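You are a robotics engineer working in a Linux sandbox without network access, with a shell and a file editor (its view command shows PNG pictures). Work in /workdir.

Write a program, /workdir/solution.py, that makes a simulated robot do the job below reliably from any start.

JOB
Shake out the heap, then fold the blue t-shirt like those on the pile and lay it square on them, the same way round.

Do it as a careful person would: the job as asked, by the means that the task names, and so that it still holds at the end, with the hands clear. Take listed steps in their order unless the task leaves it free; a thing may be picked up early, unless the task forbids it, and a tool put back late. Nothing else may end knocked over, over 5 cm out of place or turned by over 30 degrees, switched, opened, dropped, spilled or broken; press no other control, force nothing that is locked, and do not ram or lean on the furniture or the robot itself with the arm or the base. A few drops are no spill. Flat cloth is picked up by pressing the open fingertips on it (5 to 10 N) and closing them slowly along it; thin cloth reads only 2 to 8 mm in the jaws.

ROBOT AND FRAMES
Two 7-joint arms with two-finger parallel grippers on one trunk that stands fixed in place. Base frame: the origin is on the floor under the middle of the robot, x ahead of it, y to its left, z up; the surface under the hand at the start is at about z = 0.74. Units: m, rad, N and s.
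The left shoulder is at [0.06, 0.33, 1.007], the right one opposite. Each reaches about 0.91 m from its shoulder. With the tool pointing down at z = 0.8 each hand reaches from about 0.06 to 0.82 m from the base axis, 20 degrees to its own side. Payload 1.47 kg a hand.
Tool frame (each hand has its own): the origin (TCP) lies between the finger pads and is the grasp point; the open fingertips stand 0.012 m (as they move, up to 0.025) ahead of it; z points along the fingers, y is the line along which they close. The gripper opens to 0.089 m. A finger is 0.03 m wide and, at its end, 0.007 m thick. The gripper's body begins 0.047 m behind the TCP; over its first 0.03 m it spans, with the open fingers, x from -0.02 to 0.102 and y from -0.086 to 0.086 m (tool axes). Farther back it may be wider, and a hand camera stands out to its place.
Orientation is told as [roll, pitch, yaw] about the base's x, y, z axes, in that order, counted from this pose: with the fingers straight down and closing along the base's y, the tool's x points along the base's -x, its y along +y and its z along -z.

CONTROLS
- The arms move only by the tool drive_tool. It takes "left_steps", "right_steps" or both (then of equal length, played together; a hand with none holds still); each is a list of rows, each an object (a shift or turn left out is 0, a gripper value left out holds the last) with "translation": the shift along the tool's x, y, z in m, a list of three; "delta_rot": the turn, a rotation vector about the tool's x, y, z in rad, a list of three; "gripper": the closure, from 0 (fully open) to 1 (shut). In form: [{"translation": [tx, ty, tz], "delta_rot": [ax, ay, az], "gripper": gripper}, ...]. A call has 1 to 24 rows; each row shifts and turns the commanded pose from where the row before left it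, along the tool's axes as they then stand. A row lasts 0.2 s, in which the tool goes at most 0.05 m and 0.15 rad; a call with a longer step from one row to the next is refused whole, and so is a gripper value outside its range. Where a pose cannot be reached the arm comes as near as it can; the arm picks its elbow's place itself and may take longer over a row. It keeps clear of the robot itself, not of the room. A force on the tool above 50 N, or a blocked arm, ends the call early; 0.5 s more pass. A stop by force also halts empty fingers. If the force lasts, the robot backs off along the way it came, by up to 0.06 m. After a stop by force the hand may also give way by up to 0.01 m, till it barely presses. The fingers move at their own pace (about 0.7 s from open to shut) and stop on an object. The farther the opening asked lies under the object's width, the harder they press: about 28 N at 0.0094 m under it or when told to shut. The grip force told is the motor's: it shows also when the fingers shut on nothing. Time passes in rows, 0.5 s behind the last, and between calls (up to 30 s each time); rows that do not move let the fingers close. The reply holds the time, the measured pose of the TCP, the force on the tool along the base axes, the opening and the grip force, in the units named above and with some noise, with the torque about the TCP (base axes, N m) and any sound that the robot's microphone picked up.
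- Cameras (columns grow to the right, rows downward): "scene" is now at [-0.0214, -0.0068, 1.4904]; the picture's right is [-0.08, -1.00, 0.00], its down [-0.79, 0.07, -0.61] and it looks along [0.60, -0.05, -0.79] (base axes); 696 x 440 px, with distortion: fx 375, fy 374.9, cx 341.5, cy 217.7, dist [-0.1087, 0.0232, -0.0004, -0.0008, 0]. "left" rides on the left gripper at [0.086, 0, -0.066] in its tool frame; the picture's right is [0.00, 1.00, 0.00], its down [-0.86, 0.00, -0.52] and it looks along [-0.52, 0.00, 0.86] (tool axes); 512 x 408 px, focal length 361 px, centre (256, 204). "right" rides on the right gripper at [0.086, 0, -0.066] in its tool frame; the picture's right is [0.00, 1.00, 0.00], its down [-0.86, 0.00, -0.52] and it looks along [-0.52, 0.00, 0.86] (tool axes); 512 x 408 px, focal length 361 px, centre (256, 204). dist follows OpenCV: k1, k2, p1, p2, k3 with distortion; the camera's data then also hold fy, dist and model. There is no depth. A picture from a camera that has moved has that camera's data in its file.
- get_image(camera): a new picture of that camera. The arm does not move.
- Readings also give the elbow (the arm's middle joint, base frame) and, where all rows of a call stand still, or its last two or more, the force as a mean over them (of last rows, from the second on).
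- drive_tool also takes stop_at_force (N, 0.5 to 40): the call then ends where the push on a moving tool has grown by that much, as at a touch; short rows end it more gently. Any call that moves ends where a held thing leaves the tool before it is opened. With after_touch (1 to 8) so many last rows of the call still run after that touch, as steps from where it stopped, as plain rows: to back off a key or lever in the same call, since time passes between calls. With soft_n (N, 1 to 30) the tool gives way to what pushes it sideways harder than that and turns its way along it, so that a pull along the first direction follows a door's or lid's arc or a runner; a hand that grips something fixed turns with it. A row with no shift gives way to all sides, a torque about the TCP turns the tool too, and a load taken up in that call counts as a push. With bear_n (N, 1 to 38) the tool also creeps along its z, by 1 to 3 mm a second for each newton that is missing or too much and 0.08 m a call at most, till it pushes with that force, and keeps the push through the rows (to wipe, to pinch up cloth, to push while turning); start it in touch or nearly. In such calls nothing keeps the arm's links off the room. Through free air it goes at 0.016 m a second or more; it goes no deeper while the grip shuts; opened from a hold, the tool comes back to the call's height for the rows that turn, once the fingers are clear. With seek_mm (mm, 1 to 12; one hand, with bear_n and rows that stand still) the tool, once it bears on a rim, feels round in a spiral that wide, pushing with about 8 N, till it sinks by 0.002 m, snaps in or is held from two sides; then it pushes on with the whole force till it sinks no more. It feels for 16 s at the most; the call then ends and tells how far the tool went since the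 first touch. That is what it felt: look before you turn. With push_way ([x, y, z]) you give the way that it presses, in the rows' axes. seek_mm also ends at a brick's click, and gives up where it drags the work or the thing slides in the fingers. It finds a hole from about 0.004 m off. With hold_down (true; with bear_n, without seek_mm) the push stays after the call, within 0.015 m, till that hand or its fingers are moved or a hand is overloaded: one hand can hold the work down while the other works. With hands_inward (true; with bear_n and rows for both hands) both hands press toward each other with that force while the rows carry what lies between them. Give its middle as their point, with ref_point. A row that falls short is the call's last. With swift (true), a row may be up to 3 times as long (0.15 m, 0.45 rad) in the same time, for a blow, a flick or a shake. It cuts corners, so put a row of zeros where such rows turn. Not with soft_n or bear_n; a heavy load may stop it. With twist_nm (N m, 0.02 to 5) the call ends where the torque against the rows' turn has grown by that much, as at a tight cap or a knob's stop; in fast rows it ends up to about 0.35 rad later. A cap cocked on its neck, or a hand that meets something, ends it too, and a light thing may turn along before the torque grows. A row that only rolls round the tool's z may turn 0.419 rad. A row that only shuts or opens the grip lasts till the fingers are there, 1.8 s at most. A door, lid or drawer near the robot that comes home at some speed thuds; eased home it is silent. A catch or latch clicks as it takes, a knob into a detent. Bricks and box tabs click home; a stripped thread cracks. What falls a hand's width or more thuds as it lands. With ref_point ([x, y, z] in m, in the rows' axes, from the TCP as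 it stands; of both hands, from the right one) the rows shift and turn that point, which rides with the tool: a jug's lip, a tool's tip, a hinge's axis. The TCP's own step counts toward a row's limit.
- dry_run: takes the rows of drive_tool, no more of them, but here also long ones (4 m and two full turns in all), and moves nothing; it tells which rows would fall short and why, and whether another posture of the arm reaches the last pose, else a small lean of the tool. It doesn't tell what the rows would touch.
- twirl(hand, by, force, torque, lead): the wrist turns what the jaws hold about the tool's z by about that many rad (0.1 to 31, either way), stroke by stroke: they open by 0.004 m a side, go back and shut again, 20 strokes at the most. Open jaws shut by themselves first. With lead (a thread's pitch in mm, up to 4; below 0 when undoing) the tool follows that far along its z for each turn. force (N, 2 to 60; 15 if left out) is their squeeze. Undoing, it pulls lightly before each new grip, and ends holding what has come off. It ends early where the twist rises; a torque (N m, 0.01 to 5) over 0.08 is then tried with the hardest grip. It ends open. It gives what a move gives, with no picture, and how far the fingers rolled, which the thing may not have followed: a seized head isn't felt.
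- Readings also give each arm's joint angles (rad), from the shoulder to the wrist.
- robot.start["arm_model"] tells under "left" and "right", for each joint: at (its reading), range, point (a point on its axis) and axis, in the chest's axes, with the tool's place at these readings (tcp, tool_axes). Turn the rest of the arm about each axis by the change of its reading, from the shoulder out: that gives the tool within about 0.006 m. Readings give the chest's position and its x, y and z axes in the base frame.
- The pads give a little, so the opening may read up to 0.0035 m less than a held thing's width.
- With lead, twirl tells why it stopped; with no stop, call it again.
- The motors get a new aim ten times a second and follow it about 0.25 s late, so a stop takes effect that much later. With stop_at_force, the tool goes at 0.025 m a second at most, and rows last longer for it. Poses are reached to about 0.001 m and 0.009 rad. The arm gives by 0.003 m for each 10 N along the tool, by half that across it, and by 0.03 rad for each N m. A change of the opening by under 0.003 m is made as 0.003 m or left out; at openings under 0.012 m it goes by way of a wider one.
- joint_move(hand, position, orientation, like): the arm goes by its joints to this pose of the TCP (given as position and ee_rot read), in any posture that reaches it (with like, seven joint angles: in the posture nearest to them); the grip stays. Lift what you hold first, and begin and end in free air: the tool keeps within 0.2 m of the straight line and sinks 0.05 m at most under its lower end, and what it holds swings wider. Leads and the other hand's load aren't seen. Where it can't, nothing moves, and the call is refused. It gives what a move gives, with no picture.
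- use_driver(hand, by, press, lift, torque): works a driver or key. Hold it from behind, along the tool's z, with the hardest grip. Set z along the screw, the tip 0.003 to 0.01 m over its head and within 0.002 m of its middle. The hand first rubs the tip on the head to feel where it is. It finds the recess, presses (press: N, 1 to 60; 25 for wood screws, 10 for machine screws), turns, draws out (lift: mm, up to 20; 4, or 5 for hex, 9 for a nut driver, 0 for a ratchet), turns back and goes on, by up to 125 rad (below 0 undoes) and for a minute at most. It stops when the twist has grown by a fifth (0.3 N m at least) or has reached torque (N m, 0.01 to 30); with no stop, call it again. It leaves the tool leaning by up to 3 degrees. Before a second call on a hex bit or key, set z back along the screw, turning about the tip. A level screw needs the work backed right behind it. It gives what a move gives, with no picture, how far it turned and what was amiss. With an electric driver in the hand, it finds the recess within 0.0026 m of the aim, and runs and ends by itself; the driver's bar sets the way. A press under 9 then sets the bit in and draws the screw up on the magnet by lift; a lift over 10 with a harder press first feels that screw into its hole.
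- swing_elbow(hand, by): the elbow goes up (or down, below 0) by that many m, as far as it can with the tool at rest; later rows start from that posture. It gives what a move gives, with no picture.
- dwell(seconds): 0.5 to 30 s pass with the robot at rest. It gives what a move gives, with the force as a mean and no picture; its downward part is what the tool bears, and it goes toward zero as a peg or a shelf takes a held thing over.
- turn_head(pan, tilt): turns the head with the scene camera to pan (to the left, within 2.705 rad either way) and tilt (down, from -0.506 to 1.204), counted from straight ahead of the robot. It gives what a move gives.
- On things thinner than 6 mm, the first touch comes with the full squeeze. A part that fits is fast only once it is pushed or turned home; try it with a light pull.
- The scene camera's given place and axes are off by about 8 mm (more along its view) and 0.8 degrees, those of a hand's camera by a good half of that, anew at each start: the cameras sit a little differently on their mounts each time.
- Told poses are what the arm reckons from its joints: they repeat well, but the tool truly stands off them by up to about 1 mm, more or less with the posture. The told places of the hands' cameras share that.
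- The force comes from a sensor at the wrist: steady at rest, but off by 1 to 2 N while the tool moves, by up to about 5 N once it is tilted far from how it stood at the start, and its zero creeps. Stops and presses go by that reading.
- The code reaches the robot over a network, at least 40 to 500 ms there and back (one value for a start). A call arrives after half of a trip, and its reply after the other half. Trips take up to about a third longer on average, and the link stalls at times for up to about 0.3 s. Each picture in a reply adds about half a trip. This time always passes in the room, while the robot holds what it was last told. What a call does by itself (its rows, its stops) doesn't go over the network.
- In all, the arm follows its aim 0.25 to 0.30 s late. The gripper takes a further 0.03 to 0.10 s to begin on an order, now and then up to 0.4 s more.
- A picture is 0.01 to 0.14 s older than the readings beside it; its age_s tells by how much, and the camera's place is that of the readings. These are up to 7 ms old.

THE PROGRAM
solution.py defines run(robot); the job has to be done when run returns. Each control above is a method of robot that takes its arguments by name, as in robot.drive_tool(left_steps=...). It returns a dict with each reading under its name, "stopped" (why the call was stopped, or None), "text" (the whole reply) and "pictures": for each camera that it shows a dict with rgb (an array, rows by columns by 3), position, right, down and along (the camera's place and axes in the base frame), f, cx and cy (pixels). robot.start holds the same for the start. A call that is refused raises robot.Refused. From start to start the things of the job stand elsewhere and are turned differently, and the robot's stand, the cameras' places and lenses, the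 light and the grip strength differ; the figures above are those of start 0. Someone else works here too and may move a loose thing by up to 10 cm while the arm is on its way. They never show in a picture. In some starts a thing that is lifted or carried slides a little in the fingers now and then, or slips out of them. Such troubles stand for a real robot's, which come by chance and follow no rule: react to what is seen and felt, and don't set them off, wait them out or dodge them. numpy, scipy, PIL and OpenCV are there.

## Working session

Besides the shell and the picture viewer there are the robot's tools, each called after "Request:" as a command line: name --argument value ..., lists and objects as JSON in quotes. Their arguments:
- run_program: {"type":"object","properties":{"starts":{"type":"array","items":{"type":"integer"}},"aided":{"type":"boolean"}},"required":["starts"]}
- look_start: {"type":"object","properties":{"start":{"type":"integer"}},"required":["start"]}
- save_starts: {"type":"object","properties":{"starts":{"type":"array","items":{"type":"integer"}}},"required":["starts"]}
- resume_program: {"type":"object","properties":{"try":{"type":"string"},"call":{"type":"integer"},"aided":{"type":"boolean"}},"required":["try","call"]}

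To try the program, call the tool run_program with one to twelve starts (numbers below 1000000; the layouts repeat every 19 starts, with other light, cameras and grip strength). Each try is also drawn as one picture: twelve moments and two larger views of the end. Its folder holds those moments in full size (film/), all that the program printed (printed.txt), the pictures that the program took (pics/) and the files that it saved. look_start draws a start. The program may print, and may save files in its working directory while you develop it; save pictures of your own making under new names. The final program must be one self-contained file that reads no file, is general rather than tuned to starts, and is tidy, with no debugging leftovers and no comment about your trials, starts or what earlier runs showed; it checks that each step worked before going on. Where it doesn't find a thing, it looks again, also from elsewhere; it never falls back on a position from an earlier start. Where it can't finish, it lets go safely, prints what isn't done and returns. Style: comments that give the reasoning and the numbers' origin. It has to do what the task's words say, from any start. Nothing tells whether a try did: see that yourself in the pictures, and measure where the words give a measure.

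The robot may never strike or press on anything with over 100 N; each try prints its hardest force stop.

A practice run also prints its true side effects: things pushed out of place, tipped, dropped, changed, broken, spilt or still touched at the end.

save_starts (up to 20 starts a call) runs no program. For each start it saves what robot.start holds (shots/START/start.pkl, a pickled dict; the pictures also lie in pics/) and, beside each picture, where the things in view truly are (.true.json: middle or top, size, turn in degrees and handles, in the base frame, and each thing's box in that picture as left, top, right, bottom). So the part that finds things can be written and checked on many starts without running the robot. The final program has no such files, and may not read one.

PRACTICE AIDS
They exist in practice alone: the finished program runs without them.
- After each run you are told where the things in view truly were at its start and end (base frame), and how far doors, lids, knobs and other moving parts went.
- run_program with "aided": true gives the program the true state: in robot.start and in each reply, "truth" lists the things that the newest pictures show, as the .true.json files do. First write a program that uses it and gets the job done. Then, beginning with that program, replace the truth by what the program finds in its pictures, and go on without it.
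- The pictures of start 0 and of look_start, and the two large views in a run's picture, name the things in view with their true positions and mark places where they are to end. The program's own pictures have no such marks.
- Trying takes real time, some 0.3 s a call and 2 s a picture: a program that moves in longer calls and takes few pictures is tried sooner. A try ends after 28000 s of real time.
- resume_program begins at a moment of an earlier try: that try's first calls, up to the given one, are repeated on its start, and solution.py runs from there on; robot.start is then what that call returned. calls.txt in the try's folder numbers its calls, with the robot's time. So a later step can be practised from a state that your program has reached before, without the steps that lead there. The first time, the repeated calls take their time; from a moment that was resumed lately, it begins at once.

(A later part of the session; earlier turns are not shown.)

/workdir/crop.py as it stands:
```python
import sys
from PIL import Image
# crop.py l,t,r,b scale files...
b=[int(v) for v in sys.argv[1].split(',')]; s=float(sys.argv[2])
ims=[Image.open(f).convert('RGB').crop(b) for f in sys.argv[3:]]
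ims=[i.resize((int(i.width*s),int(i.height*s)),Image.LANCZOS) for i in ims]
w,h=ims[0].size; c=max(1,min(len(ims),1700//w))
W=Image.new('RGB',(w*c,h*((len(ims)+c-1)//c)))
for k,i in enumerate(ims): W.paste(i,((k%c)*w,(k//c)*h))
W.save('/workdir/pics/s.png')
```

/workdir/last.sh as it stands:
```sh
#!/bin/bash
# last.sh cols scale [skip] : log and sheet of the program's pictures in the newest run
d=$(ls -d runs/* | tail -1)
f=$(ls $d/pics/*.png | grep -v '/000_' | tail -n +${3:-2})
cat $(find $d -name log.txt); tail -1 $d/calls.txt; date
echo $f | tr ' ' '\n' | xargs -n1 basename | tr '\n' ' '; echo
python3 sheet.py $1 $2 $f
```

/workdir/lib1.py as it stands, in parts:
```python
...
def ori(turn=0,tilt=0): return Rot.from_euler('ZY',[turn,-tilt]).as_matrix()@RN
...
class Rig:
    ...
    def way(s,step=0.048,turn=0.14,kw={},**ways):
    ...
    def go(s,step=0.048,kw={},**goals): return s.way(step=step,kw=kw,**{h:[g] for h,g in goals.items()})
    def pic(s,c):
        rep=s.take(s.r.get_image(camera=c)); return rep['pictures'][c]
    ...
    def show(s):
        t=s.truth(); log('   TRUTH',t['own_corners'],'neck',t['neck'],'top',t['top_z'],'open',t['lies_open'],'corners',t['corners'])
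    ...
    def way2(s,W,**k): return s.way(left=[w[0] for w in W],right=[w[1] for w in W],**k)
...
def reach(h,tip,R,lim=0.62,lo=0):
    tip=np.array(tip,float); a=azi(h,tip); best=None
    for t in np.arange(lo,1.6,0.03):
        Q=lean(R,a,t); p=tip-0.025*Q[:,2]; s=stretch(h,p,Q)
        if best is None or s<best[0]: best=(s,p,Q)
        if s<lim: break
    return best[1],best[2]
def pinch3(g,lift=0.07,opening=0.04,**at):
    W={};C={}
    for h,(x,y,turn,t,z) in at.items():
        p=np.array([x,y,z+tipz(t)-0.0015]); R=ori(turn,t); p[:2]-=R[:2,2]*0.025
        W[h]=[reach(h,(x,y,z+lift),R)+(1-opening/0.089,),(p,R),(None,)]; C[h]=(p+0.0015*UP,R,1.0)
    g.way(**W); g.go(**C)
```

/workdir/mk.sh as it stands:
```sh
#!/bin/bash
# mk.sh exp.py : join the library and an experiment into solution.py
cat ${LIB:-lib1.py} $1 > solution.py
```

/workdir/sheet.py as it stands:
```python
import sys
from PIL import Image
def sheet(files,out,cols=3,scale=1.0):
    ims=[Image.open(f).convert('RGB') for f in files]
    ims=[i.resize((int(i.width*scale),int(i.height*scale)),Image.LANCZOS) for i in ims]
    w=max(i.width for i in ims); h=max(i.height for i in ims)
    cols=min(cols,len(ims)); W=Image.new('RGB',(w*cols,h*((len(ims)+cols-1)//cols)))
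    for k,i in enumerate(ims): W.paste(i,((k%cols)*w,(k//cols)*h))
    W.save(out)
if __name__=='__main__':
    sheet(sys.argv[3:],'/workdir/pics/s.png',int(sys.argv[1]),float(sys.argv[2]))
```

Request:
resume_program --try "020_start0" --call 50 --aided true

```text
start 0: the program ran to its end; ended at 133 s after 11 calls; force stops 0; side effects: none; picture: runs/021_start0/film.png
truly, at the start (base frame, m): blue t-shirt middle [0.54, -0.007, 0.775], its own corners (two of the hem, then the upper outer ends) [[0.538, -0.072, 0.741], [0.515, -0.007, 0.741], [0.593, 0.087, 0.741], [0.585, -0.001, 0.741]], the middle of its top edge [0.567, -0.002, 0.816], 17% lying open; folded blue t-shirt middle [0.559, -0.37, 0.78], turned -113.0 degrees; folded blue t-shirt middle [0.57, -0.367, 0.759], turned -115.0 degrees; shirt board middle [0.566, -0.37, 0.744], turned -114.0 degrees
truly, at the end (base frame, m): blue t-shirt middle [0.551, -0.373, 0.811], its own corners (two of the hem, then the upper outer ends) [[0.618, -0.356, 0.795], [0.604, -0.426, 0.798], [0.543, -0.415, 0.797], [0.582, -0.388, 0.801]], the middle of its top edge [0.634, -0.403, 0.795], 21% lying open; folded blue t-shirt middle [0.559, -0.37, 0.78], turned -113.0 degrees; folded blue t-shirt middle [0.57, -0.367, 0.759], turned -115.0 degrees; shirt board middle [0.566, -0.37, 0.744], turned -114.0 degrees
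```

```bash
cd /workdir; ./last.sh 2 1.2 2| tail -28;  d=$(ls -d runs/* | tail -1); python3 crop.py 280,0,620,280 2.4 $(ls $d/pics/*.png | tail -2)
```

```text
  t=111.5/3 l [0.6589, 0.2491, 0.8991] e [-1 -1 -1] F [0.1, 0.3, 0.1] w 0.0268
  t=111.5/3 r [0.4505, -0.2006, 0.8989] e [ 1 -1 -1] F [0.1, 0.4, 0.0] w 0.0268
  t=113.9/9 l [0.6842, -0.0018, 0.7685] e [ 0 -2  3] F [-0.7, 0.4, 4.0] w 0.04
  t=113.9/9 r [0.471, 0.0012, 0.768] e [2 1 2] F [-0.3, -0.5, 8.2] w 0.0404
  t=115.3/25 l [0.6813, -0.0027, 0.7697] e [-3 -3  3] F [-5.4, 0.9, 6.4] w 0.0067
  t=115.3/25 r [0.4739, 0.0005, 0.7695] e [4 0 2] F [4.9, 1.1, 6.1] w 0.0067
  t=118.6/54 l [0.6292, 0.0514, 1.0036] e [-1  0  0] F [0.2, 0.3, -0.3] w 0.0043
  t=118.6/54 r [0.5688, -0.0915, 1.0033] e [-1  0 -1] F [-0.2, 0.8, 0.0] w 0.0043
   TRUTH [[0.687, 0.013, 0.898], [0.617, -0.119, 0.897], [0.572, -0.104, 0.843], [0.626, 0.028, 0.885]] neck [0.668, -0.051, 0.89] top 0.994 open 0.21 corners [[0.488, -0.127, 0.907], [0.617, -0.151, 0.953], [0.713, 0.041, 0.959], [0.589, 0.146, 0.918]]
  t=122.2/82 l [0.5357, -0.3883, 0.9723] e [-1  0 -1] F [0.3, 0.7, -0.4] w 0.0043
  t=122.2/82 r [0.4937, -0.5254, 1.0035] e [1 1 0] F [0.4, 0.2, 0.0] w 0.0043
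   TRUTH [[0.612, -0.413, 0.899], [0.545, -0.553, 0.894], [0.496, -0.539, 0.843], [0.577, -0.44, 0.871]] neck [0.593, -0.494, 0.894] top 0.995 open 0.18 corners [[0.42, -0.567, 0.912], [0.561, -0.578, 0.96], [0.62, -0.387, 0.963], [0.51, -0.341, 0.85]]
  t=125.1/108 l [0.5978, -0.2573, 0.8302] e [-2 -1  0] F [0.3, 0.5, 0.4] w 0.0043
  t=125.1/108 r [0.5657, -0.3543, 0.9773] e [ 0 -1 -1] F [0.5, 0.7, 0.2] w 0.0043
   TRUTH [[0.618, -0.355, 0.796], [0.622, -0.4, 0.879], [0.55, -0.405, 0.828], [0.59, -0.384, 0.815]] neck [0.629, -0.391, 0.836] top 0.969 open 0.17 corners [[0.468, -0.393, 0.807], [0.591, -0.461, 0.792], [0.674, -0.298, 0.792], [0.558, -0.255, 0.807]]
  t=127.2/142 l [0.5928, -0.2625, 0.8317] e [-5 -5  1] F [-1.6, -4.5, 0.6] w 0.0043
  t=127.2/142 r [0.5159, -0.4724, 0.8356] e [2 3 0] F [2.7, 6.0, 1.6] w 0.0043
  t=129.2/170 l [0.5909, -0.2647, 0.8322] e [-7 -7  1] F [0.3, 0.5, -0.2] w 0.0264
  t=129.2/170 r [0.516, -0.4711, 0.835] e [ 2  5 -1] F [0.5, 0.4, 0.4] w 0.0264
  t=132.6/184 l [0.4486, 0.2994, 0.9993] e [-1 -1 -1] F [-0.6, 0.5, 0.1] w 0.0264
  t=132.6/184 r [0.4501, -0.6595, 1.0494] e [ 0  1 -1] F [0.0, 0.5, 0.7] w 0.0264
   TRUTH [[0.618, -0.356, 0.795], [0.604, -0.426, 0.798], [0.543, -0.415, 0.797], [0.582, -0.388, 0.801]] neck [0.634, -0.403, 0.795] top 0.851 open 0.21 corners [[0.477, -0.442, 0.804], [0.604, -0.484, 0.792], [0.672, -0.29, 0.79], [0.541, -0.264, 0.805]]
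61 132.7 s get_image
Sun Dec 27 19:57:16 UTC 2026
083_scene.png 091_scene.png 
```

View /workdir/pics/s.png

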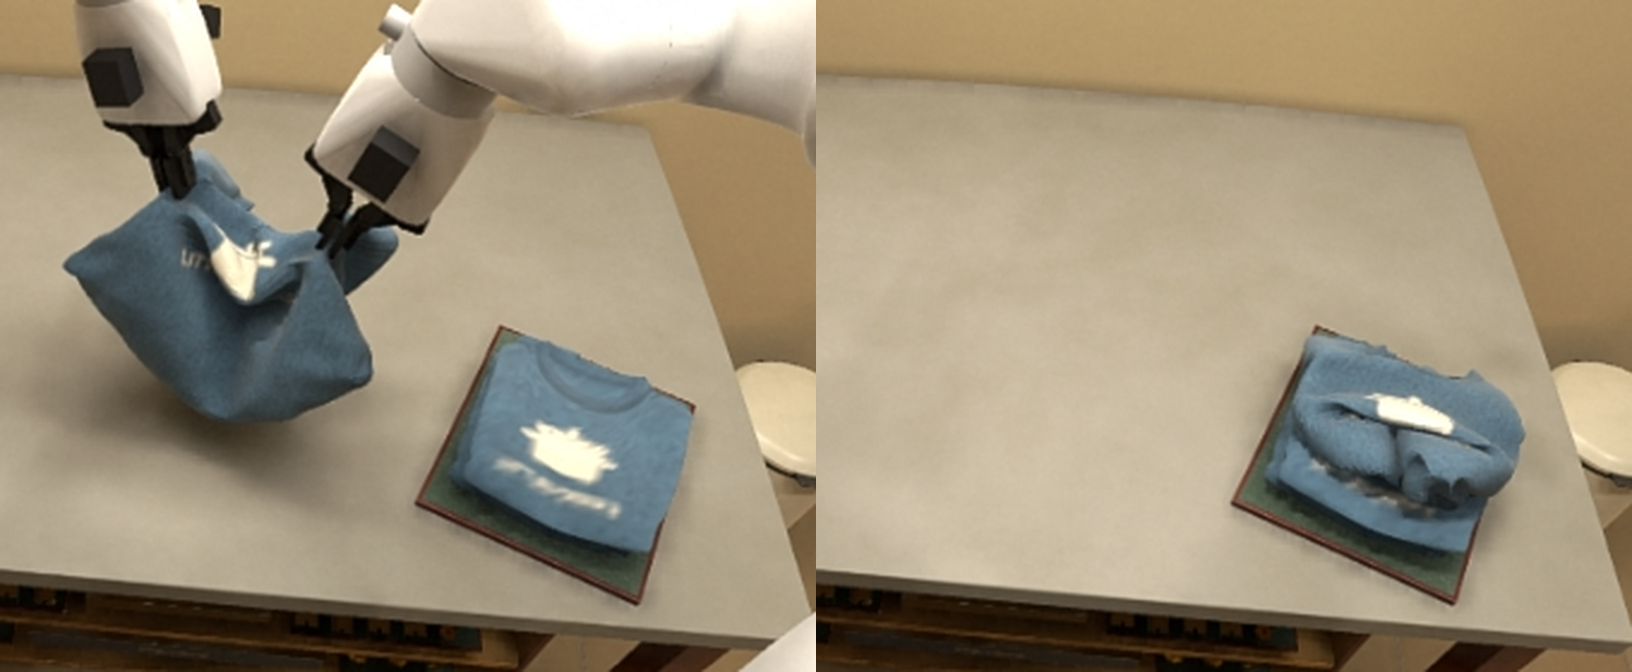

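```bash
cd /workdir; cat > e20.py <<'E'
def run(robot):
    g=Rig(robot); A=np.pi/2
    th=np.radians(-23); f=np.array([np.cos(th),np.sin(th),0]); r=np.array([f[1],-f[0],0])
    c=np.array([0.559,-0.37,0.79]); R=ori(th,0)
    def P(v,u,h): return (c+v*f+u*r+(h+0.018)*UP,R,0.45)
    for u in (0.05,):
        g.way(right=[P(0.0,u,0.08),P(0.0,u,0.016)])
        g.way(right=[P(-0.10,u,0.016)],step=0.02)
        g.way(right=[P(-0.09,u,0.08)])
    g.way(right=[([0.45,-0.66,1.05],ori(-0.6,0))])
    g.pic('scene'); g.show()
    for v,u in ((-0.09,0.07),):
        g.way(right=[P(v,u,0.08),P(v,u,0.03)])
        g.way(right=[P(v,u,0.0)],kw=dict(stop_at_force=10))
        g.way(right=[P(v,u,0.08)])
    g.way(right=[([0.45,-0.66,1.05],ori(-0.6,0))])
    g.pic('scene'); g.show()
E
./mk.sh e20.py
```

```text
(no output)
```

Request:
resume_program --try "020_start0" --call 61 --aided true

```text
start 0: the program crashed; ended at 143 s after 8 calls; force stops 0; side effects: none; picture: runs/022_start0/film.png
truly, at the start (base frame, m): blue t-shirt middle [0.54, -0.007, 0.775], its own corners (two of the hem, then the upper outer ends) [[0.538, -0.072, 0.741], [0.515, -0.007, 0.741], [0.593, 0.087, 0.741], [0.585, -0.001, 0.741]], the middle of its top edge [0.567, -0.002, 0.816], 17% lying open; folded blue t-shirt middle [0.559, -0.37, 0.78], turned -113.0 degrees; folded blue t-shirt middle [0.57, -0.367, 0.759], turned -115.0 degrees; shirt board middle [0.566, -0.37, 0.744], turned -114.0 degrees
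truly, at the end (base frame, m): blue t-shirt middle [0.498, -0.336, 0.793], its own corners (two of the hem, then the upper outer ends) [[0.61, -0.365, 0.792], [0.532, -0.425, 0.792], [0.517, -0.345, 0.791], [0.522, -0.386, 0.796]], the middle of its top edge [0.588, -0.425, 0.792], 28% lying open; folded blue t-shirt middle [0.56, -0.37, 0.78], turned -113.0 degrees; folded blue t-shirt middle [0.57, -0.367, 0.759], turned -115.0 degrees; shirt board middle [0.566, -0.37, 0.744], turned -114.0 degrees
Traceback (most recent call last):
  File "solution.py", line 121, in run
    g.way(right=[P(v,u,0.08)])
    ~~~~~^^^^^^^^^^^^^^^^^^^^^
  File "solution.py", line 58, in way
    return s.play(paths,**kw)
           ~~~~~~^^^^^^^^^^^^
  File "solution.py", line 44, in play
    if not kw.get('stop_at_force'): raise RuntimeError('short')
                                    ^^^^^^^^^^^^^^^^^^^^^^^^^^^
RuntimeError: short
```

```bash
cd /workdir; ./last.sh 2 1.2 2| tail -18;  d=$(ls -d runs/* | tail -1); python3 crop.py 440,110,610,270 3.3 $(ls $d/pics/*.png | tail -3)
```

```text
  t=132.8/7 r [0.5412, -0.4143, 0.8248] e [2 2 1] F [0.0, 0.2, 1.6] w 0.0492
  t=134.4/26 r [0.4485, -0.3762, 0.8247] e [1 1 1] F [0.8, 0.1, 0.8] w 0.0492
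  t=135.5/34 r [0.4571, -0.3794, 0.8882] e [0 1 0] F [-0.1, 0.2, 0.3] w 0.0492
  t=137.6/40 r [0.4503, -0.6597, 1.0496] e [0 0 0] F [-0.1, 0.0, 0.3] w 0.0492
   TRUTH [[0.61, -0.365, 0.792], [0.532, -0.424, 0.792], [0.517, -0.345, 0.791], [0.522, -0.386, 0.796]] neck [0.588, -0.425, 0.792] top 0.826 open 0.28 corners [[0.376, -0.368, 0.762], [0.497, -0.483, 0.801], [0.652, -0.33, 0.806], [0.487, -0.192, 0.767]]
  t=140.2/46 r [0.4504, -0.398, 0.8378] e [2 1 0] F [0.0, 0.4, 0.2] w 0.0492
  t=142.1/61 r [0.4506, -0.3985, 0.8214] e [ 2  1 13] F [-1.1, 0.9, 4.3] w 0.0492
  SHORT stopped in row 1 (right hand): the force on the tool changed by as much as was asked; the commanded pose now lies on the row's line, as far along as the tool got []
  t=143.0/69 r [0.4479, -0.3985, 0.8855] e [-1  1 -3] F [-0.2, 0.2, -0.1] w 0.0484
  SHORT stopped in row 2 (right hand): the held thing left the tool; the commanded pose is now the measured one []
69 143.0 s drive_tool
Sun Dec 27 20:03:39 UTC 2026
098_scene.png 
```

View /workdir/pics/s.png

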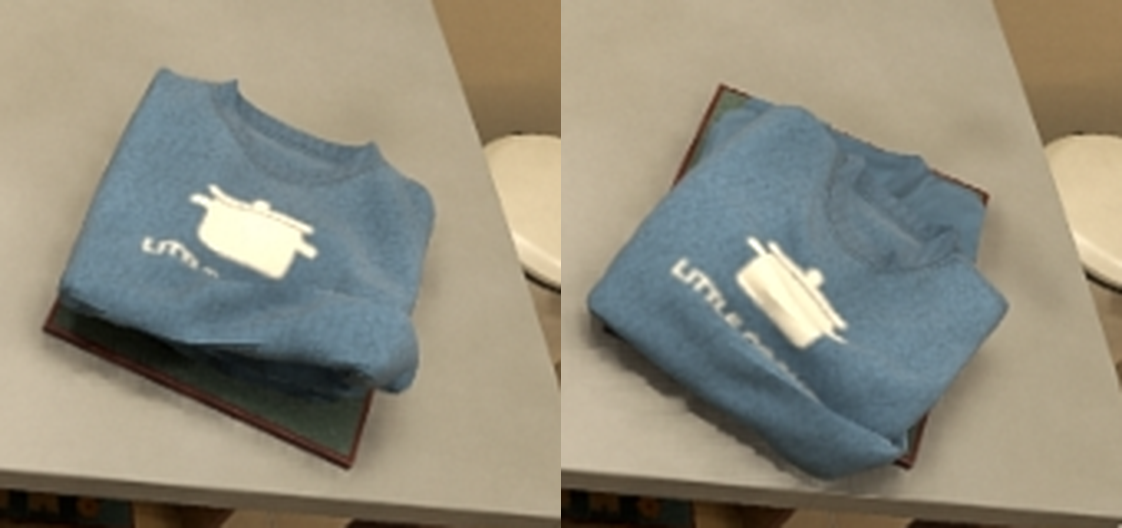

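```bash
cd /workdir; sed -n 50,56p runs/020_start0/calls.txt; cat > e21.py <<'E'
def run(robot):
    g=Rig(robot); A=np.pi/2
    def bar(x,y,a,h,w,z=TZ,lo=0):
        d=np.array([np.cos(a+A),np.sin(a+A),0]); c=np.array([x,y,z+h])
        return [reach(hh,c+s*w*d,ori(a-A,0),lo=lo) for hh,s in (('left',1),('right',-1))]
    nx,ny=0.577,-0.118; yl=0.124-0.014; yr=ny+0.035; w=(yl-yr)/2; Y=(yl+yr)/2; X=nx+0.1075
    pinch3(g,left=(X,yl,-A,0,TZ+0.003),right=(X,yr,-A,0,TZ+0.002))
    w+=0.001; th=np.radians(-23); f=np.array([np.cos(th),np.sin(th)]); r=np.array([f[1],-f[0]])
    c=np.array([0.559,-0.37])-0.1075*r-0.012*f
    def at(u,h,lo=0): return bar(*(c+u*r),th+A,h,w,0.79,lo)
    g.way2([bar(X-0.03,Y,0,0.15,w),bar(0.56,Y,0,0.33,w),bar(0.53,-0.1,0.3,0.42,w)]); g.pic('scene')
    g.way2([at(0,0.38),at(0.06,0.36),at(0.14,0.285),at(0.2,0.225),at(0.27,0.15)],step=0.04); g.show()
    g.way2([at(0.2,0.185),at(0.12,0.15),at(0.005,0.025)],step=0.035)
    g.go(left=(None,None,0.7),right=(None,None,0.7))
    g.way(left=[(g.pose['left'][0]+[0,0.02,0.06],),([0.45,0.3,1.0],ori(0,0))],right=[(g.pose['right'][0]+[0,0.01,0.07],),([0.45,-0.66,1.05],ori(-0.6,0))])
    g.pic('scene'); g.show()
    g.go(right=([0.5,-0.36,1.1],ori(np.pi*0-0.4,0.55),0)); g.pic('right')
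E
./mk.sh e21.py
```

```text
50 108.3 s get_image
51 111.9 s drive_tool
52 113.5 s drive_tool
53 116.9 s drive_tool
54 117.0 s get_image
55 119.8 s drive_tool
56 122.0 s drive_tool
```

Request:
resume_program --try "020_start0" --call 50 --aided true

```text
start 0: the program ran to its end; ended at 132 s after 11 calls; force stops 0; side effects: none; picture: runs/023_start0/film.png
truly, at the start (base frame, m): blue t-shirt middle [0.54, -0.007, 0.775], its own corners (two of the hem, then the upper outer ends) [[0.538, -0.072, 0.741], [0.515, -0.007, 0.741], [0.593, 0.087, 0.741], [0.585, -0.001, 0.741]], the middle of its top edge [0.567, -0.002, 0.816], 17% lying open; folded blue t-shirt middle [0.559, -0.37, 0.78], turned -113.0 degrees; folded blue t-shirt middle [0.57, -0.367, 0.759], turned -115.0 degrees; shirt board middle [0.566, -0.37, 0.744], turned -114.0 degrees
truly, at the end (base frame, m): blue t-shirt middle [0.54, -0.346, 0.8], its own corners (two of the hem, then the upper outer ends) [[0.652, -0.352, 0.792], [0.594, -0.407, 0.792], [0.559, -0.331, 0.791], [0.575, -0.391, 0.796]], the middle of its top edge [0.665, -0.404, 0.792], 32% lying open; folded blue t-shirt middle [0.559, -0.37, 0.78], turned -113.0 degrees; shirt board middle [0.566, -0.37, 0.744], turned -114.0 degrees
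```

```bash
cd /workdir; ./last.sh 2 1.2 2| tail -22;  d=$(ls -d runs/* | tail -1); cat > v2.py <<'E'
import sys,glob
from PIL import Image
d=sorted(glob.glob('/workdir/runs/*'))[-1]; F=sorted(glob.glob(d+'/pics/*.png'))[-3:]
a=Image.open(F[0]).crop((340,0,540,200)).resize((560,560),Image.LANCZOS)
b=Image.open(F[1]).crop((440,110,610,280)).resize((560,560),Image.LANCZOS)
c=Image.open(F[2])
W=Image.new('RGB',(1120+c.width,560)); W.paste(a,(0,0)); W.paste(b,(560,0)); W.paste(c,(1120,0)); W.save('/workdir/pics/s.png')
E
python3 v2.py
```

```text
  t=111.9/8 l [0.6837, 0.108, 0.769] e [-1 -2  2] F [-0.1, 0.0, 4.4] w 0.04
  t=111.9/8 r [0.6864, -0.0819, 0.7685] e [2 1 3] F [-1.0, 0.4, 5.4] w 0.04
  t=113.0/19 l [0.6842, 0.1078, 0.7708] e [ 0 -2  3] F [0.0, -0.2, 5.4] w 0.0072
  t=113.0/19 r [0.6865, -0.0818, 0.7697] e [2 1 3] F [0.3, 1.0, 4.7] w 0.0065
  t=117.2/60 l [0.4985, -0.0049, 1.1858] e [-1  1  1] F [0.4, -0.2, -0.4] w 0.0067
  t=117.2/60 r [0.5579, -0.1917, 1.1845] e [-1  1  0] F [0.0, 1.1, 0.1] w 0.006
  t=121.7/104 l [0.386, -0.4579, 0.9581] e [-1  1  2] F [3.2, -0.6, -0.4] w 0.0065
  t=121.7/104 r [0.574, -0.5526, 0.9646] e [0 0 0] F [-2.5, 1.7, 0.6] w 0.0056
   TRUTH [[0.572, -0.539, 0.875], [0.59, -0.415, 0.8], [0.558, -0.333, 0.792], [0.524, -0.502, 0.806]] neck [0.59, -0.569, 0.845] top 0.963 open 0.22 corners [[0.39, -0.402, 0.791], [0.374, -0.499, 0.892], [0.6, -0.588, 0.901], [0.551, -0.324, 0.792]]
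  t=124.5/132 l [0.4944, -0.2306, 0.8416] e [-2  0  2] F [1.6, -0.1, 0.3] w 0.0065
  t=124.5/132 r [0.6793, -0.3085, 0.8405] e [2 1 0] F [-1.9, 0.4, -0.1] w 0.0056
  t=126.4/152 l [0.4946, -0.2311, 0.8406] e [-2  0  1] F [0.3, 0.3, 0.2] w 0.0264
  t=126.4/152 r [0.6787, -0.3093, 0.841] e [1 0 1] F [0.2, 0.2, 0.1] w 0.0264
  t=129.7/171 l [0.4492, 0.3009, 1.0] e [-1  1  0] F [0.1, 0.1, -0.6] w 0.0264
  t=129.7/171 r [0.4503, -0.6598, 1.0501] e [0 0 0] F [0.5, 0.0, -0.4] w 0.0264
   TRUTH [[0.652, -0.352, 0.792], [0.594, -0.407, 0.792], [0.559, -0.331, 0.791], [0.575, -0.391, 0.796]] neck [0.665, -0.404, 0.792] top 0.82 open 0.32 corners [[0.384, -0.395, 0.802], [0.604, -0.489, 0.805], [0.699, -0.291, 0.798], [0.488, -0.207, 0.815]]
  t=131.9/176 r [0.4992, -0.359, 1.0989] e [-1  1 -1] F [0.0, 0.2, 0.2] w 0.0883
61 132.0 s get_image
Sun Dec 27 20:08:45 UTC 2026
083_scene.png 089_scene.png 091_right.png 
```

View /workdir/pics/s.png

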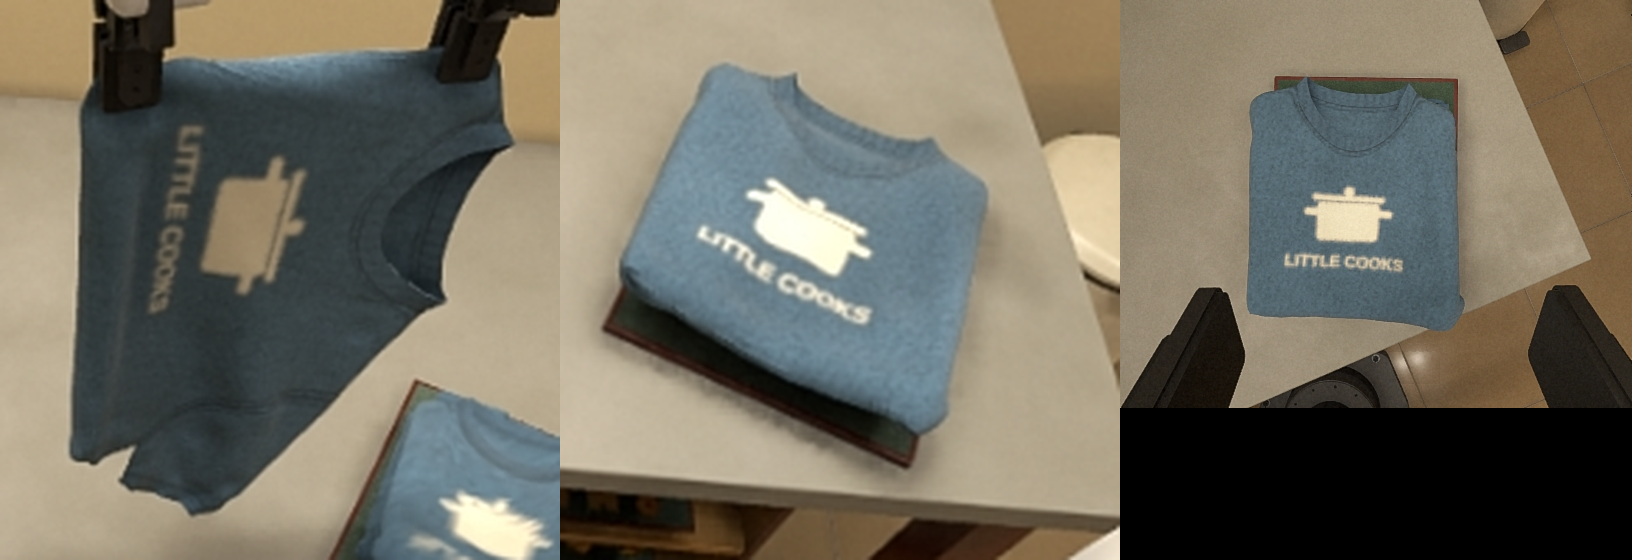

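```bash
cd /workdir; cat e8.py; echo ------; cat e7.py; for r in runs/009*; do echo $r; grep TRUTH $r/log.txt | cut -c1-200; ls $r/pics/*.png | xargs -n1 basename | tr '\n' ' '; echo; done; python3 sheet.py 4 0.6 $(for r in runs/009*; do ls $r/pics/*scene.png | tail -2; done)
```

```text
def run(robot):
    g=Rig(robot); g.settle()
    g.pinch(left=(0.668,0.343,0,TZ),right=(0.690,0.058,0,TZ))
    def two(x,z,lo,w=0.144,y=0.16,f=1): return [g.hold(h,(x,y+sg*w,z),f*azi(h,(x,y+sg*w)),lo) for h,sg in (('left',1),('right',-1))]
    W=[two(0.62,0.95,0.4,y=0.19,f=0.3),two(0.70,1.25,1.0,f=0.7),two(0.80,1.24,1.2,y=0.14)]
    g.way(left=[w[0] for w in W],right=[w[1] for w in W])
    W=[two(0.80,1.17,1.2,y=0.14),two(0.62,0.97,0.9,y=0.14,f=0.5),two(0.43,0.80,0.6,y=0.14,f=0),two(0.39,0.775,0.6,y=0.14,f=0)]
    g.way(left=[w[0] for w in W],right=[w[1] for w in W])
    g.go(left=(None,None,0.5),right=(None,None,0.5))
    g.park({h:[(g.pose[h][0]+[-0.04,0,0.02],),(g.pose[h][0]+[-0.04,0,0.12],)] for h in HANDS})
    g.head(0.2,1.0)
    g.pic('scene'); g.show()
    g.go(left=([0.55,0.14,1.25],ori(0,0.54),0))
    g.pic('left')
    g.park()
------
def run(robot):
    print('wall',time.time())
    g=Rig(robot)
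    g.move(left=([0.45,0.3,1.05],ori()),right=([0.45,-0.3,1.05],ori()))
    for k in range(1,4):
        g.move(left=([0.45,0.3,1.05],ori(0,0,-k*np.pi/3)),right=([0.45,-0.3,1.05],ori(0,0,-k*np.pi/3)),turn=0.4)
    print(g.last['left_joint angles'],g.last['right_joint angles'],g.last['left_ee_rot'])
    if abs(robot.start['left_position'][0]-0.3661)<0.002:
        for h,p,o in [('right',[0.82,0.05,1.22],ori(0,0,0.4)@np.eye(3)),]:
            pass
        def tl(yaw,az,t): return Rot.from_rotvec(np.array([np.sin(az),-np.cos(az),0])*t).as_matrix()@ori(0,0,yaw)
        for h,p,o in [('right',[0.82,0.05,1.22],tl(-np.pi+0.45,0.45,1.4)),('right',[0.86,0.05,1.22],tl(-np.pi+0.45,0.45,1.5)),('left',[0.32,-0.46,0.83],tl(-np.pi-1.25,-1.25,1.0)),('left',[0.66,-0.28,0.83],tl(-np.pi-.8,-.8,1.1)),('left',[0.3,0.15,0.77],tl(-np.pi,0,0))]:
            rep=robot.dry_run(**{h+'_steps':g.rows(h,[(np.array(p),o,None)])})
            print(h,p,rep['text'][:600],[k for k in rep])
    g.move(left=([0.35,0.62,1.0],),right=([0.35,-0.62,1.0],))
    g.take(robot.turn_head(pan=0.0,tilt=1.0))
    g.pic('scene')
    t=time.time(); g.take(robot.dwell(seconds=20)); print('dwell',time.time()-t)
    print('wall',time.time())
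runs/009_start0
000_left.png 000_right.png 000_scene.png 013_scene.png 
runs/009_start11
000_left.png 000_right.png 000_scene.png 008_scene.png 
runs/009_start14
000_left.png 000_right.png 000_scene.png 008_scene.png 
runs/009_start17
000_left.png 000_right.png 000_scene.png 009_scene.png 
runs/009_start4
000_left.png 000_right.png 000_scene.png 008_scene.png 
runs/009_start6
000_left.png 000_right.png 000_scene.png 009_scene.png grep: runs/009_start0/log.txt: No such file or directory
grep: runs/009_start11/log.txt: No such file or directory
grep: runs/009_start14/log.txt: No such file or directory
grep: runs/009_start17/log.txt: No such file or directory
grep: runs/009_start4/log.txt: No such file or directory
grep: runs/009_start6/log.txt: No such file or directory
```

View /workdir/pics/s.png

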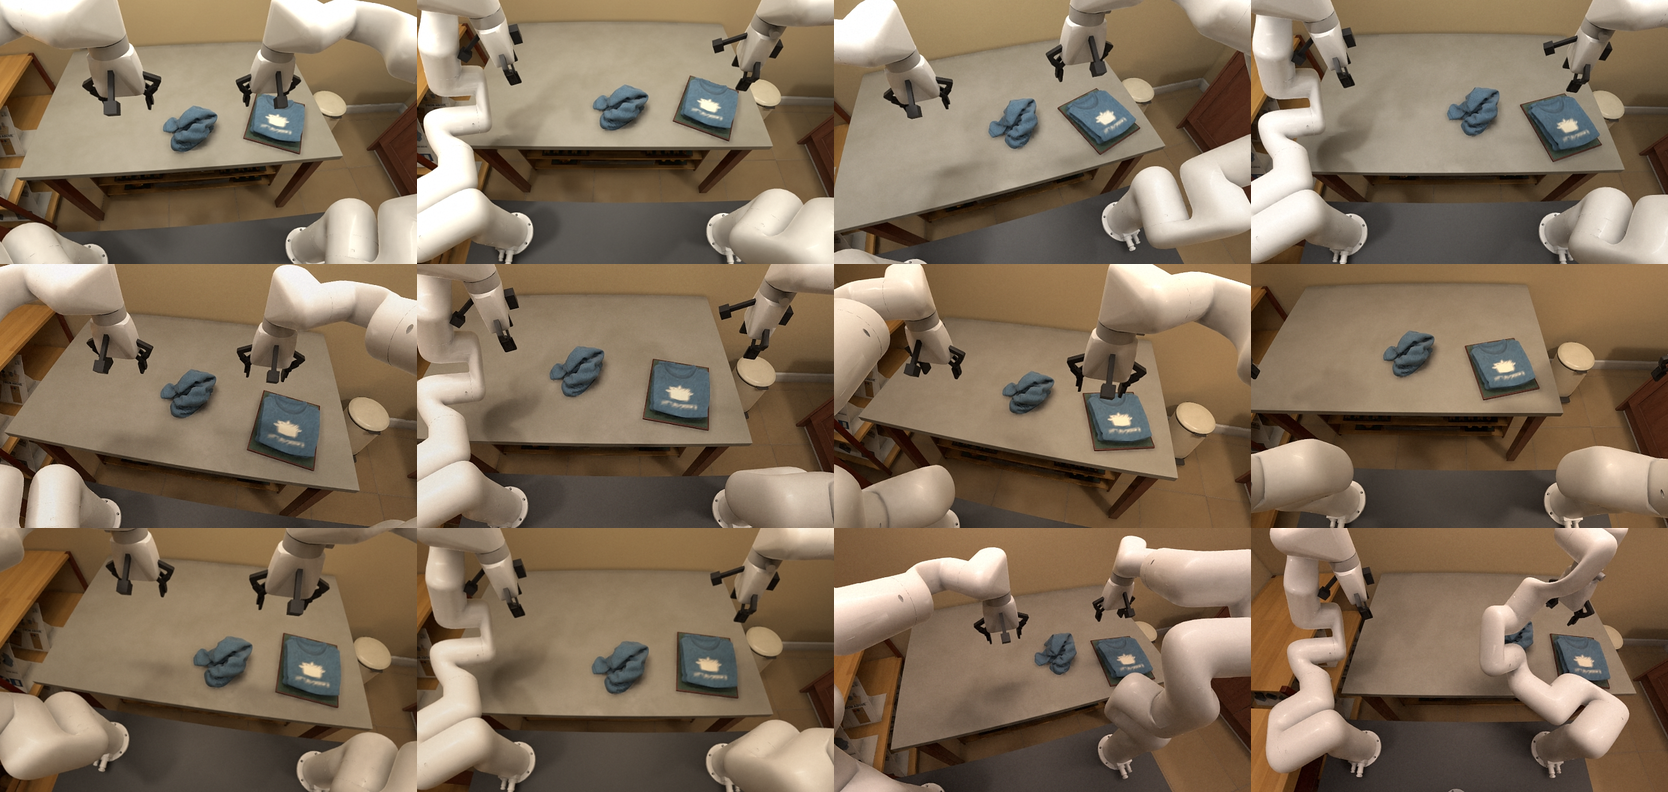

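```bash
cd /workdir; for r in runs/00[3-8]*; do echo $r; grep -h TRUTH $r/printed.txt | cut -c1-160; ls $r/pics/*.png | xargs -n1 basename | tr '\n' ' '; echo; done; cat e4.py e5.py e6.py | cut -c1-220; python3 sheet.py 4 0.6 $(for r in runs/00[5-8]*; do ls $r/pics/*scene.png | grep -v 000_ ; done | head -16)
```

```text
runs/003_start0
   TRUTH {'name': 'blue t-shirt', 'centre': [0.54, -0.007, 0.775], 'corners': [[0.447, 0.067, 0.743], [0.553, -0.107, 0.8], [0.628, -0.049, 0.771], [0.58, 0.11,
   TRUTH {'name': 'blue t-shirt', 'centre': [0.57, 0.102, 1.27], 'corners': [[0.491, 0.059, 1.219], [0.639, 0.056, 1.323], [0.651, 0.166, 1.272], [0.504, 0.132,
000_left.png 000_right.png 000_scene.png 002_left.png 003_right.png 010_scene.png 
runs/004_start0
   TRUTH {'name': 'blue t-shirt', 'centre': [0.579, 0.097, 1.152], 'corners': [[0.505, 0.143, 1.021], [0.535, 0.02, 0.97], [0.678, 0.075, 0.999], [0.619, 0.15, 
   TRUTH {'name': 'blue t-shirt', 'centre': [0.576, 0.099, 1.151], 'corners': [[0.498, 0.136, 1.021], [0.536, 0.027, 0.964], [0.663, 0.071, 0.994], [0.609, 0.15
   TRUTH {'name': 'blue t-shirt', 'centre': [0.576, 0.1, 1.151], 'corners': [[0.499, 0.139, 1.021], [0.536, 0.031, 0.964], [0.663, 0.071, 0.994], [0.611, 0.155,
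000_left.png 000_right.png 000_scene.png 006_left.png 010_scene.png 013_scene.png 015_scene.png 
runs/004_start1
   TRUTH {'name': 'blue t-shirt', 'centre': [0.613, 0.094, 1.267], 'corners': [[0.537, 0.077, 1.062], [0.671, 0.03, 1.126], [0.693, 0.137, 1.247], [0.555, 0.137
   TRUTH {'name': 'blue t-shirt', 'centre': [0.61, 0.095, 1.263], 'corners': [[0.529, 0.07, 1.058], [0.661, 0.04, 1.108], [0.681, 0.148, 1.242], [0.548, 0.13, 1
   TRUTH {'name': 'blue t-shirt', 'centre': [0.61, 0.095, 1.263], 'corners': [[0.53, 0.067, 1.058], [0.662, 0.041, 1.108], [0.681, 0.149, 1.242], [0.545, 0.128,
000_left.png 000_right.png 000_scene.png 005_left.png 009_scene.png 013_scene.png 015_scene.png 
runs/005_start0
   TRUTH {'name': 'blue t-shirt', 'centre': [0.528, 0.211, 0.757], 'corners': [[0.515, 0.453, 0.767], [0.509, -0.019, 0.766], [0.626, 0.049, 0.751], [0.574, 0.4
017_scene.png 021_scene.png 023_right.png 
runs/006_start0
   TRUTH {'name': 'blue t-shirt', 'centre': [0.593, 0.203, 1.105], 'corners': [[0.582, -0.016, 1.19], [0.621, -0.012, 1.244], [0.633, 0.396, 1.254], [0.591, 0.4
   TRUTH {'name': 'blue t-shirt', 'centre': [0.594, 0.204, 1.13], 'corners': [[0.587, 0.445, 1.236], [0.587, -0.044, 1.217], [0.62, -0.046, 1.246], [0.63, 0.435
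025_right.png 028_right.png 030_right.png 034_scene.png 036_scene.png 
runs/007_start0
   TRUTH {'name': 'blue t-shirt', 'centre': [0.473, 0.2, 0.745], 'corners': [[0.355, 0.439, 0.739], [0.361, -0.042, 0.744], [0.704, 0.035, 0.745], [0.686, 0.371
037_scene.png 043_scene.png 
runs/008_start0
   TRUTH {'name': 'blue t-shirt', 'centre': [0.62, 0.215, 1.027], 'corners': [[0.596, 0.403, 0.884], [0.592, 0.015, 0.873], [0.644, 0.032, 0.877], [0.637, 0.401
   TRUTH {'name': 'blue t-shirt', 'centre': [0.791, 0.179, 0.764], 'corners': [[0.711, 0.007, 0.746], [0.813, 0.016, 0.749], [0.837, 0.38, 0.748], [0.787, 0.398
045_scene.png 051_scene.png 057_scene.png 
def run(robot):
    g=Rig(robot)
    p=np.array([0.624,0.08,0.7635])
    g.way(right=[(p+[0,0,0.04],ori(),0.55),(p,)],left=[(None,),(None,)])
    g.pic('right')
    g.move(right=(p+[0,0,0.002],None,1.0))
    g.pic('right')
    g.way(left=[([0.58,0.36,1.0],ori(0,-0.3,0)),([0.6,0.40,1.27],ori(0,-0.7,0))],right=[([0.60,0.03,1.0],ori(0,-0.3,0)),([0.6,0.0,1.27],ori(0,-0.7,0))])
    g.take(robot.turn_head(pan=0.3,tilt=0.55))
    g.pic('scene'); g.show()
    g.move(left=([0.6,0.46,1.27],),right=([0.6,-0.06,1.27],),step=0.01,kw=dict(stop_at_force=3))
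    g.pic('scene'); g.show()
def run(robot):
    print('wall',time.time())
    g=Rig(robot)
    def two(x,z,pitch,w=0.232,y=0.2,gr=None): return ([x,y+w,z],ori(0,pitch,0),gr),([x,y-w,z],ori(0,pitch,0),gr)
    W=[two(0.80,1.14,-0.8),two(0.74,1.04,-0.7),two(0.42,0.79,-0.0),two(0.40,0.775,0.0)]
    g.way(left=[w[0] for w in W],right=[w[1] for w in W])
    g.move(left=(None,None,0.5),right=(None,None,0.5))
    g.way(left=[([0.40,0.45,0.9],),([0.45,0.55,1.1],ori(0,0,0),0)],right=[([0.40,-0.05,0.9],),([0.45,-0.3,1.1],ori(),0)])
    g.take(robot.turn_head(pan=0.3,tilt=0.95))
    g.pic('scene'); g.show()
    print('wall',time.time())
def run(robot):
    print('wall',time.time())
    g=Rig(robot)
    L=np.array([0.668,0.343,0.765]); R=np.array([0.690,0.058,0.765])
    oL=ori(0,-0.25,0); oR=ori(0,-0.25,0)
    up=np.array([0,0,1.])
    g.way(left=[(L+0.04*up,oL,0.55),(L,)],right=[(R+0.04*up,oR,0.55),(R,)])
    g.move(left=(L+0.002*up,None,1),right=(R+0.002*up,None,1))
    def two(x,z,pitch,w=0.152,y=0.2,gr=None): return ([x,y+w,z],ori(0,pitch,0),gr),([x,y-w,z],ori(0,pitch,0),gr)
    W=[two(0.60,1.0,-0.5,0.145),two(0.62,1.28,-0.9,0.145)]
    g.way(left=[w[0] for w in W],right=[w[1] for w in W])
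    g.take(robot.turn_head(pan=0.3,tilt=0.6))
    g.pic('scene'); g.show()
    W=[two(0.80,1.24,-1.1,0.148),two(0.78,1.17,-1.0,0.148),two(0.42,0.79,-0.0,0.148),two(0.39,0.772,0.0,0.148)]
    g.way(left=[w[0] for w in W],right=[w[1] for w in W])
    g.move(left=(None,None,0.5),right=(None,None,0.5))
    g.way(left=[([0.39,0.36,0.85],),([0.45,0.6,1.1],ori(0,0,0),0)],right=[([0.39,0.04,0.85],),([0.45,-0.3,1.1],ori(),0)])
    g.take(robot.turn_head(pan=0.3,tilt=0.95))
    g.pic('scene'); g.show()
    print('wall',time.time())
```

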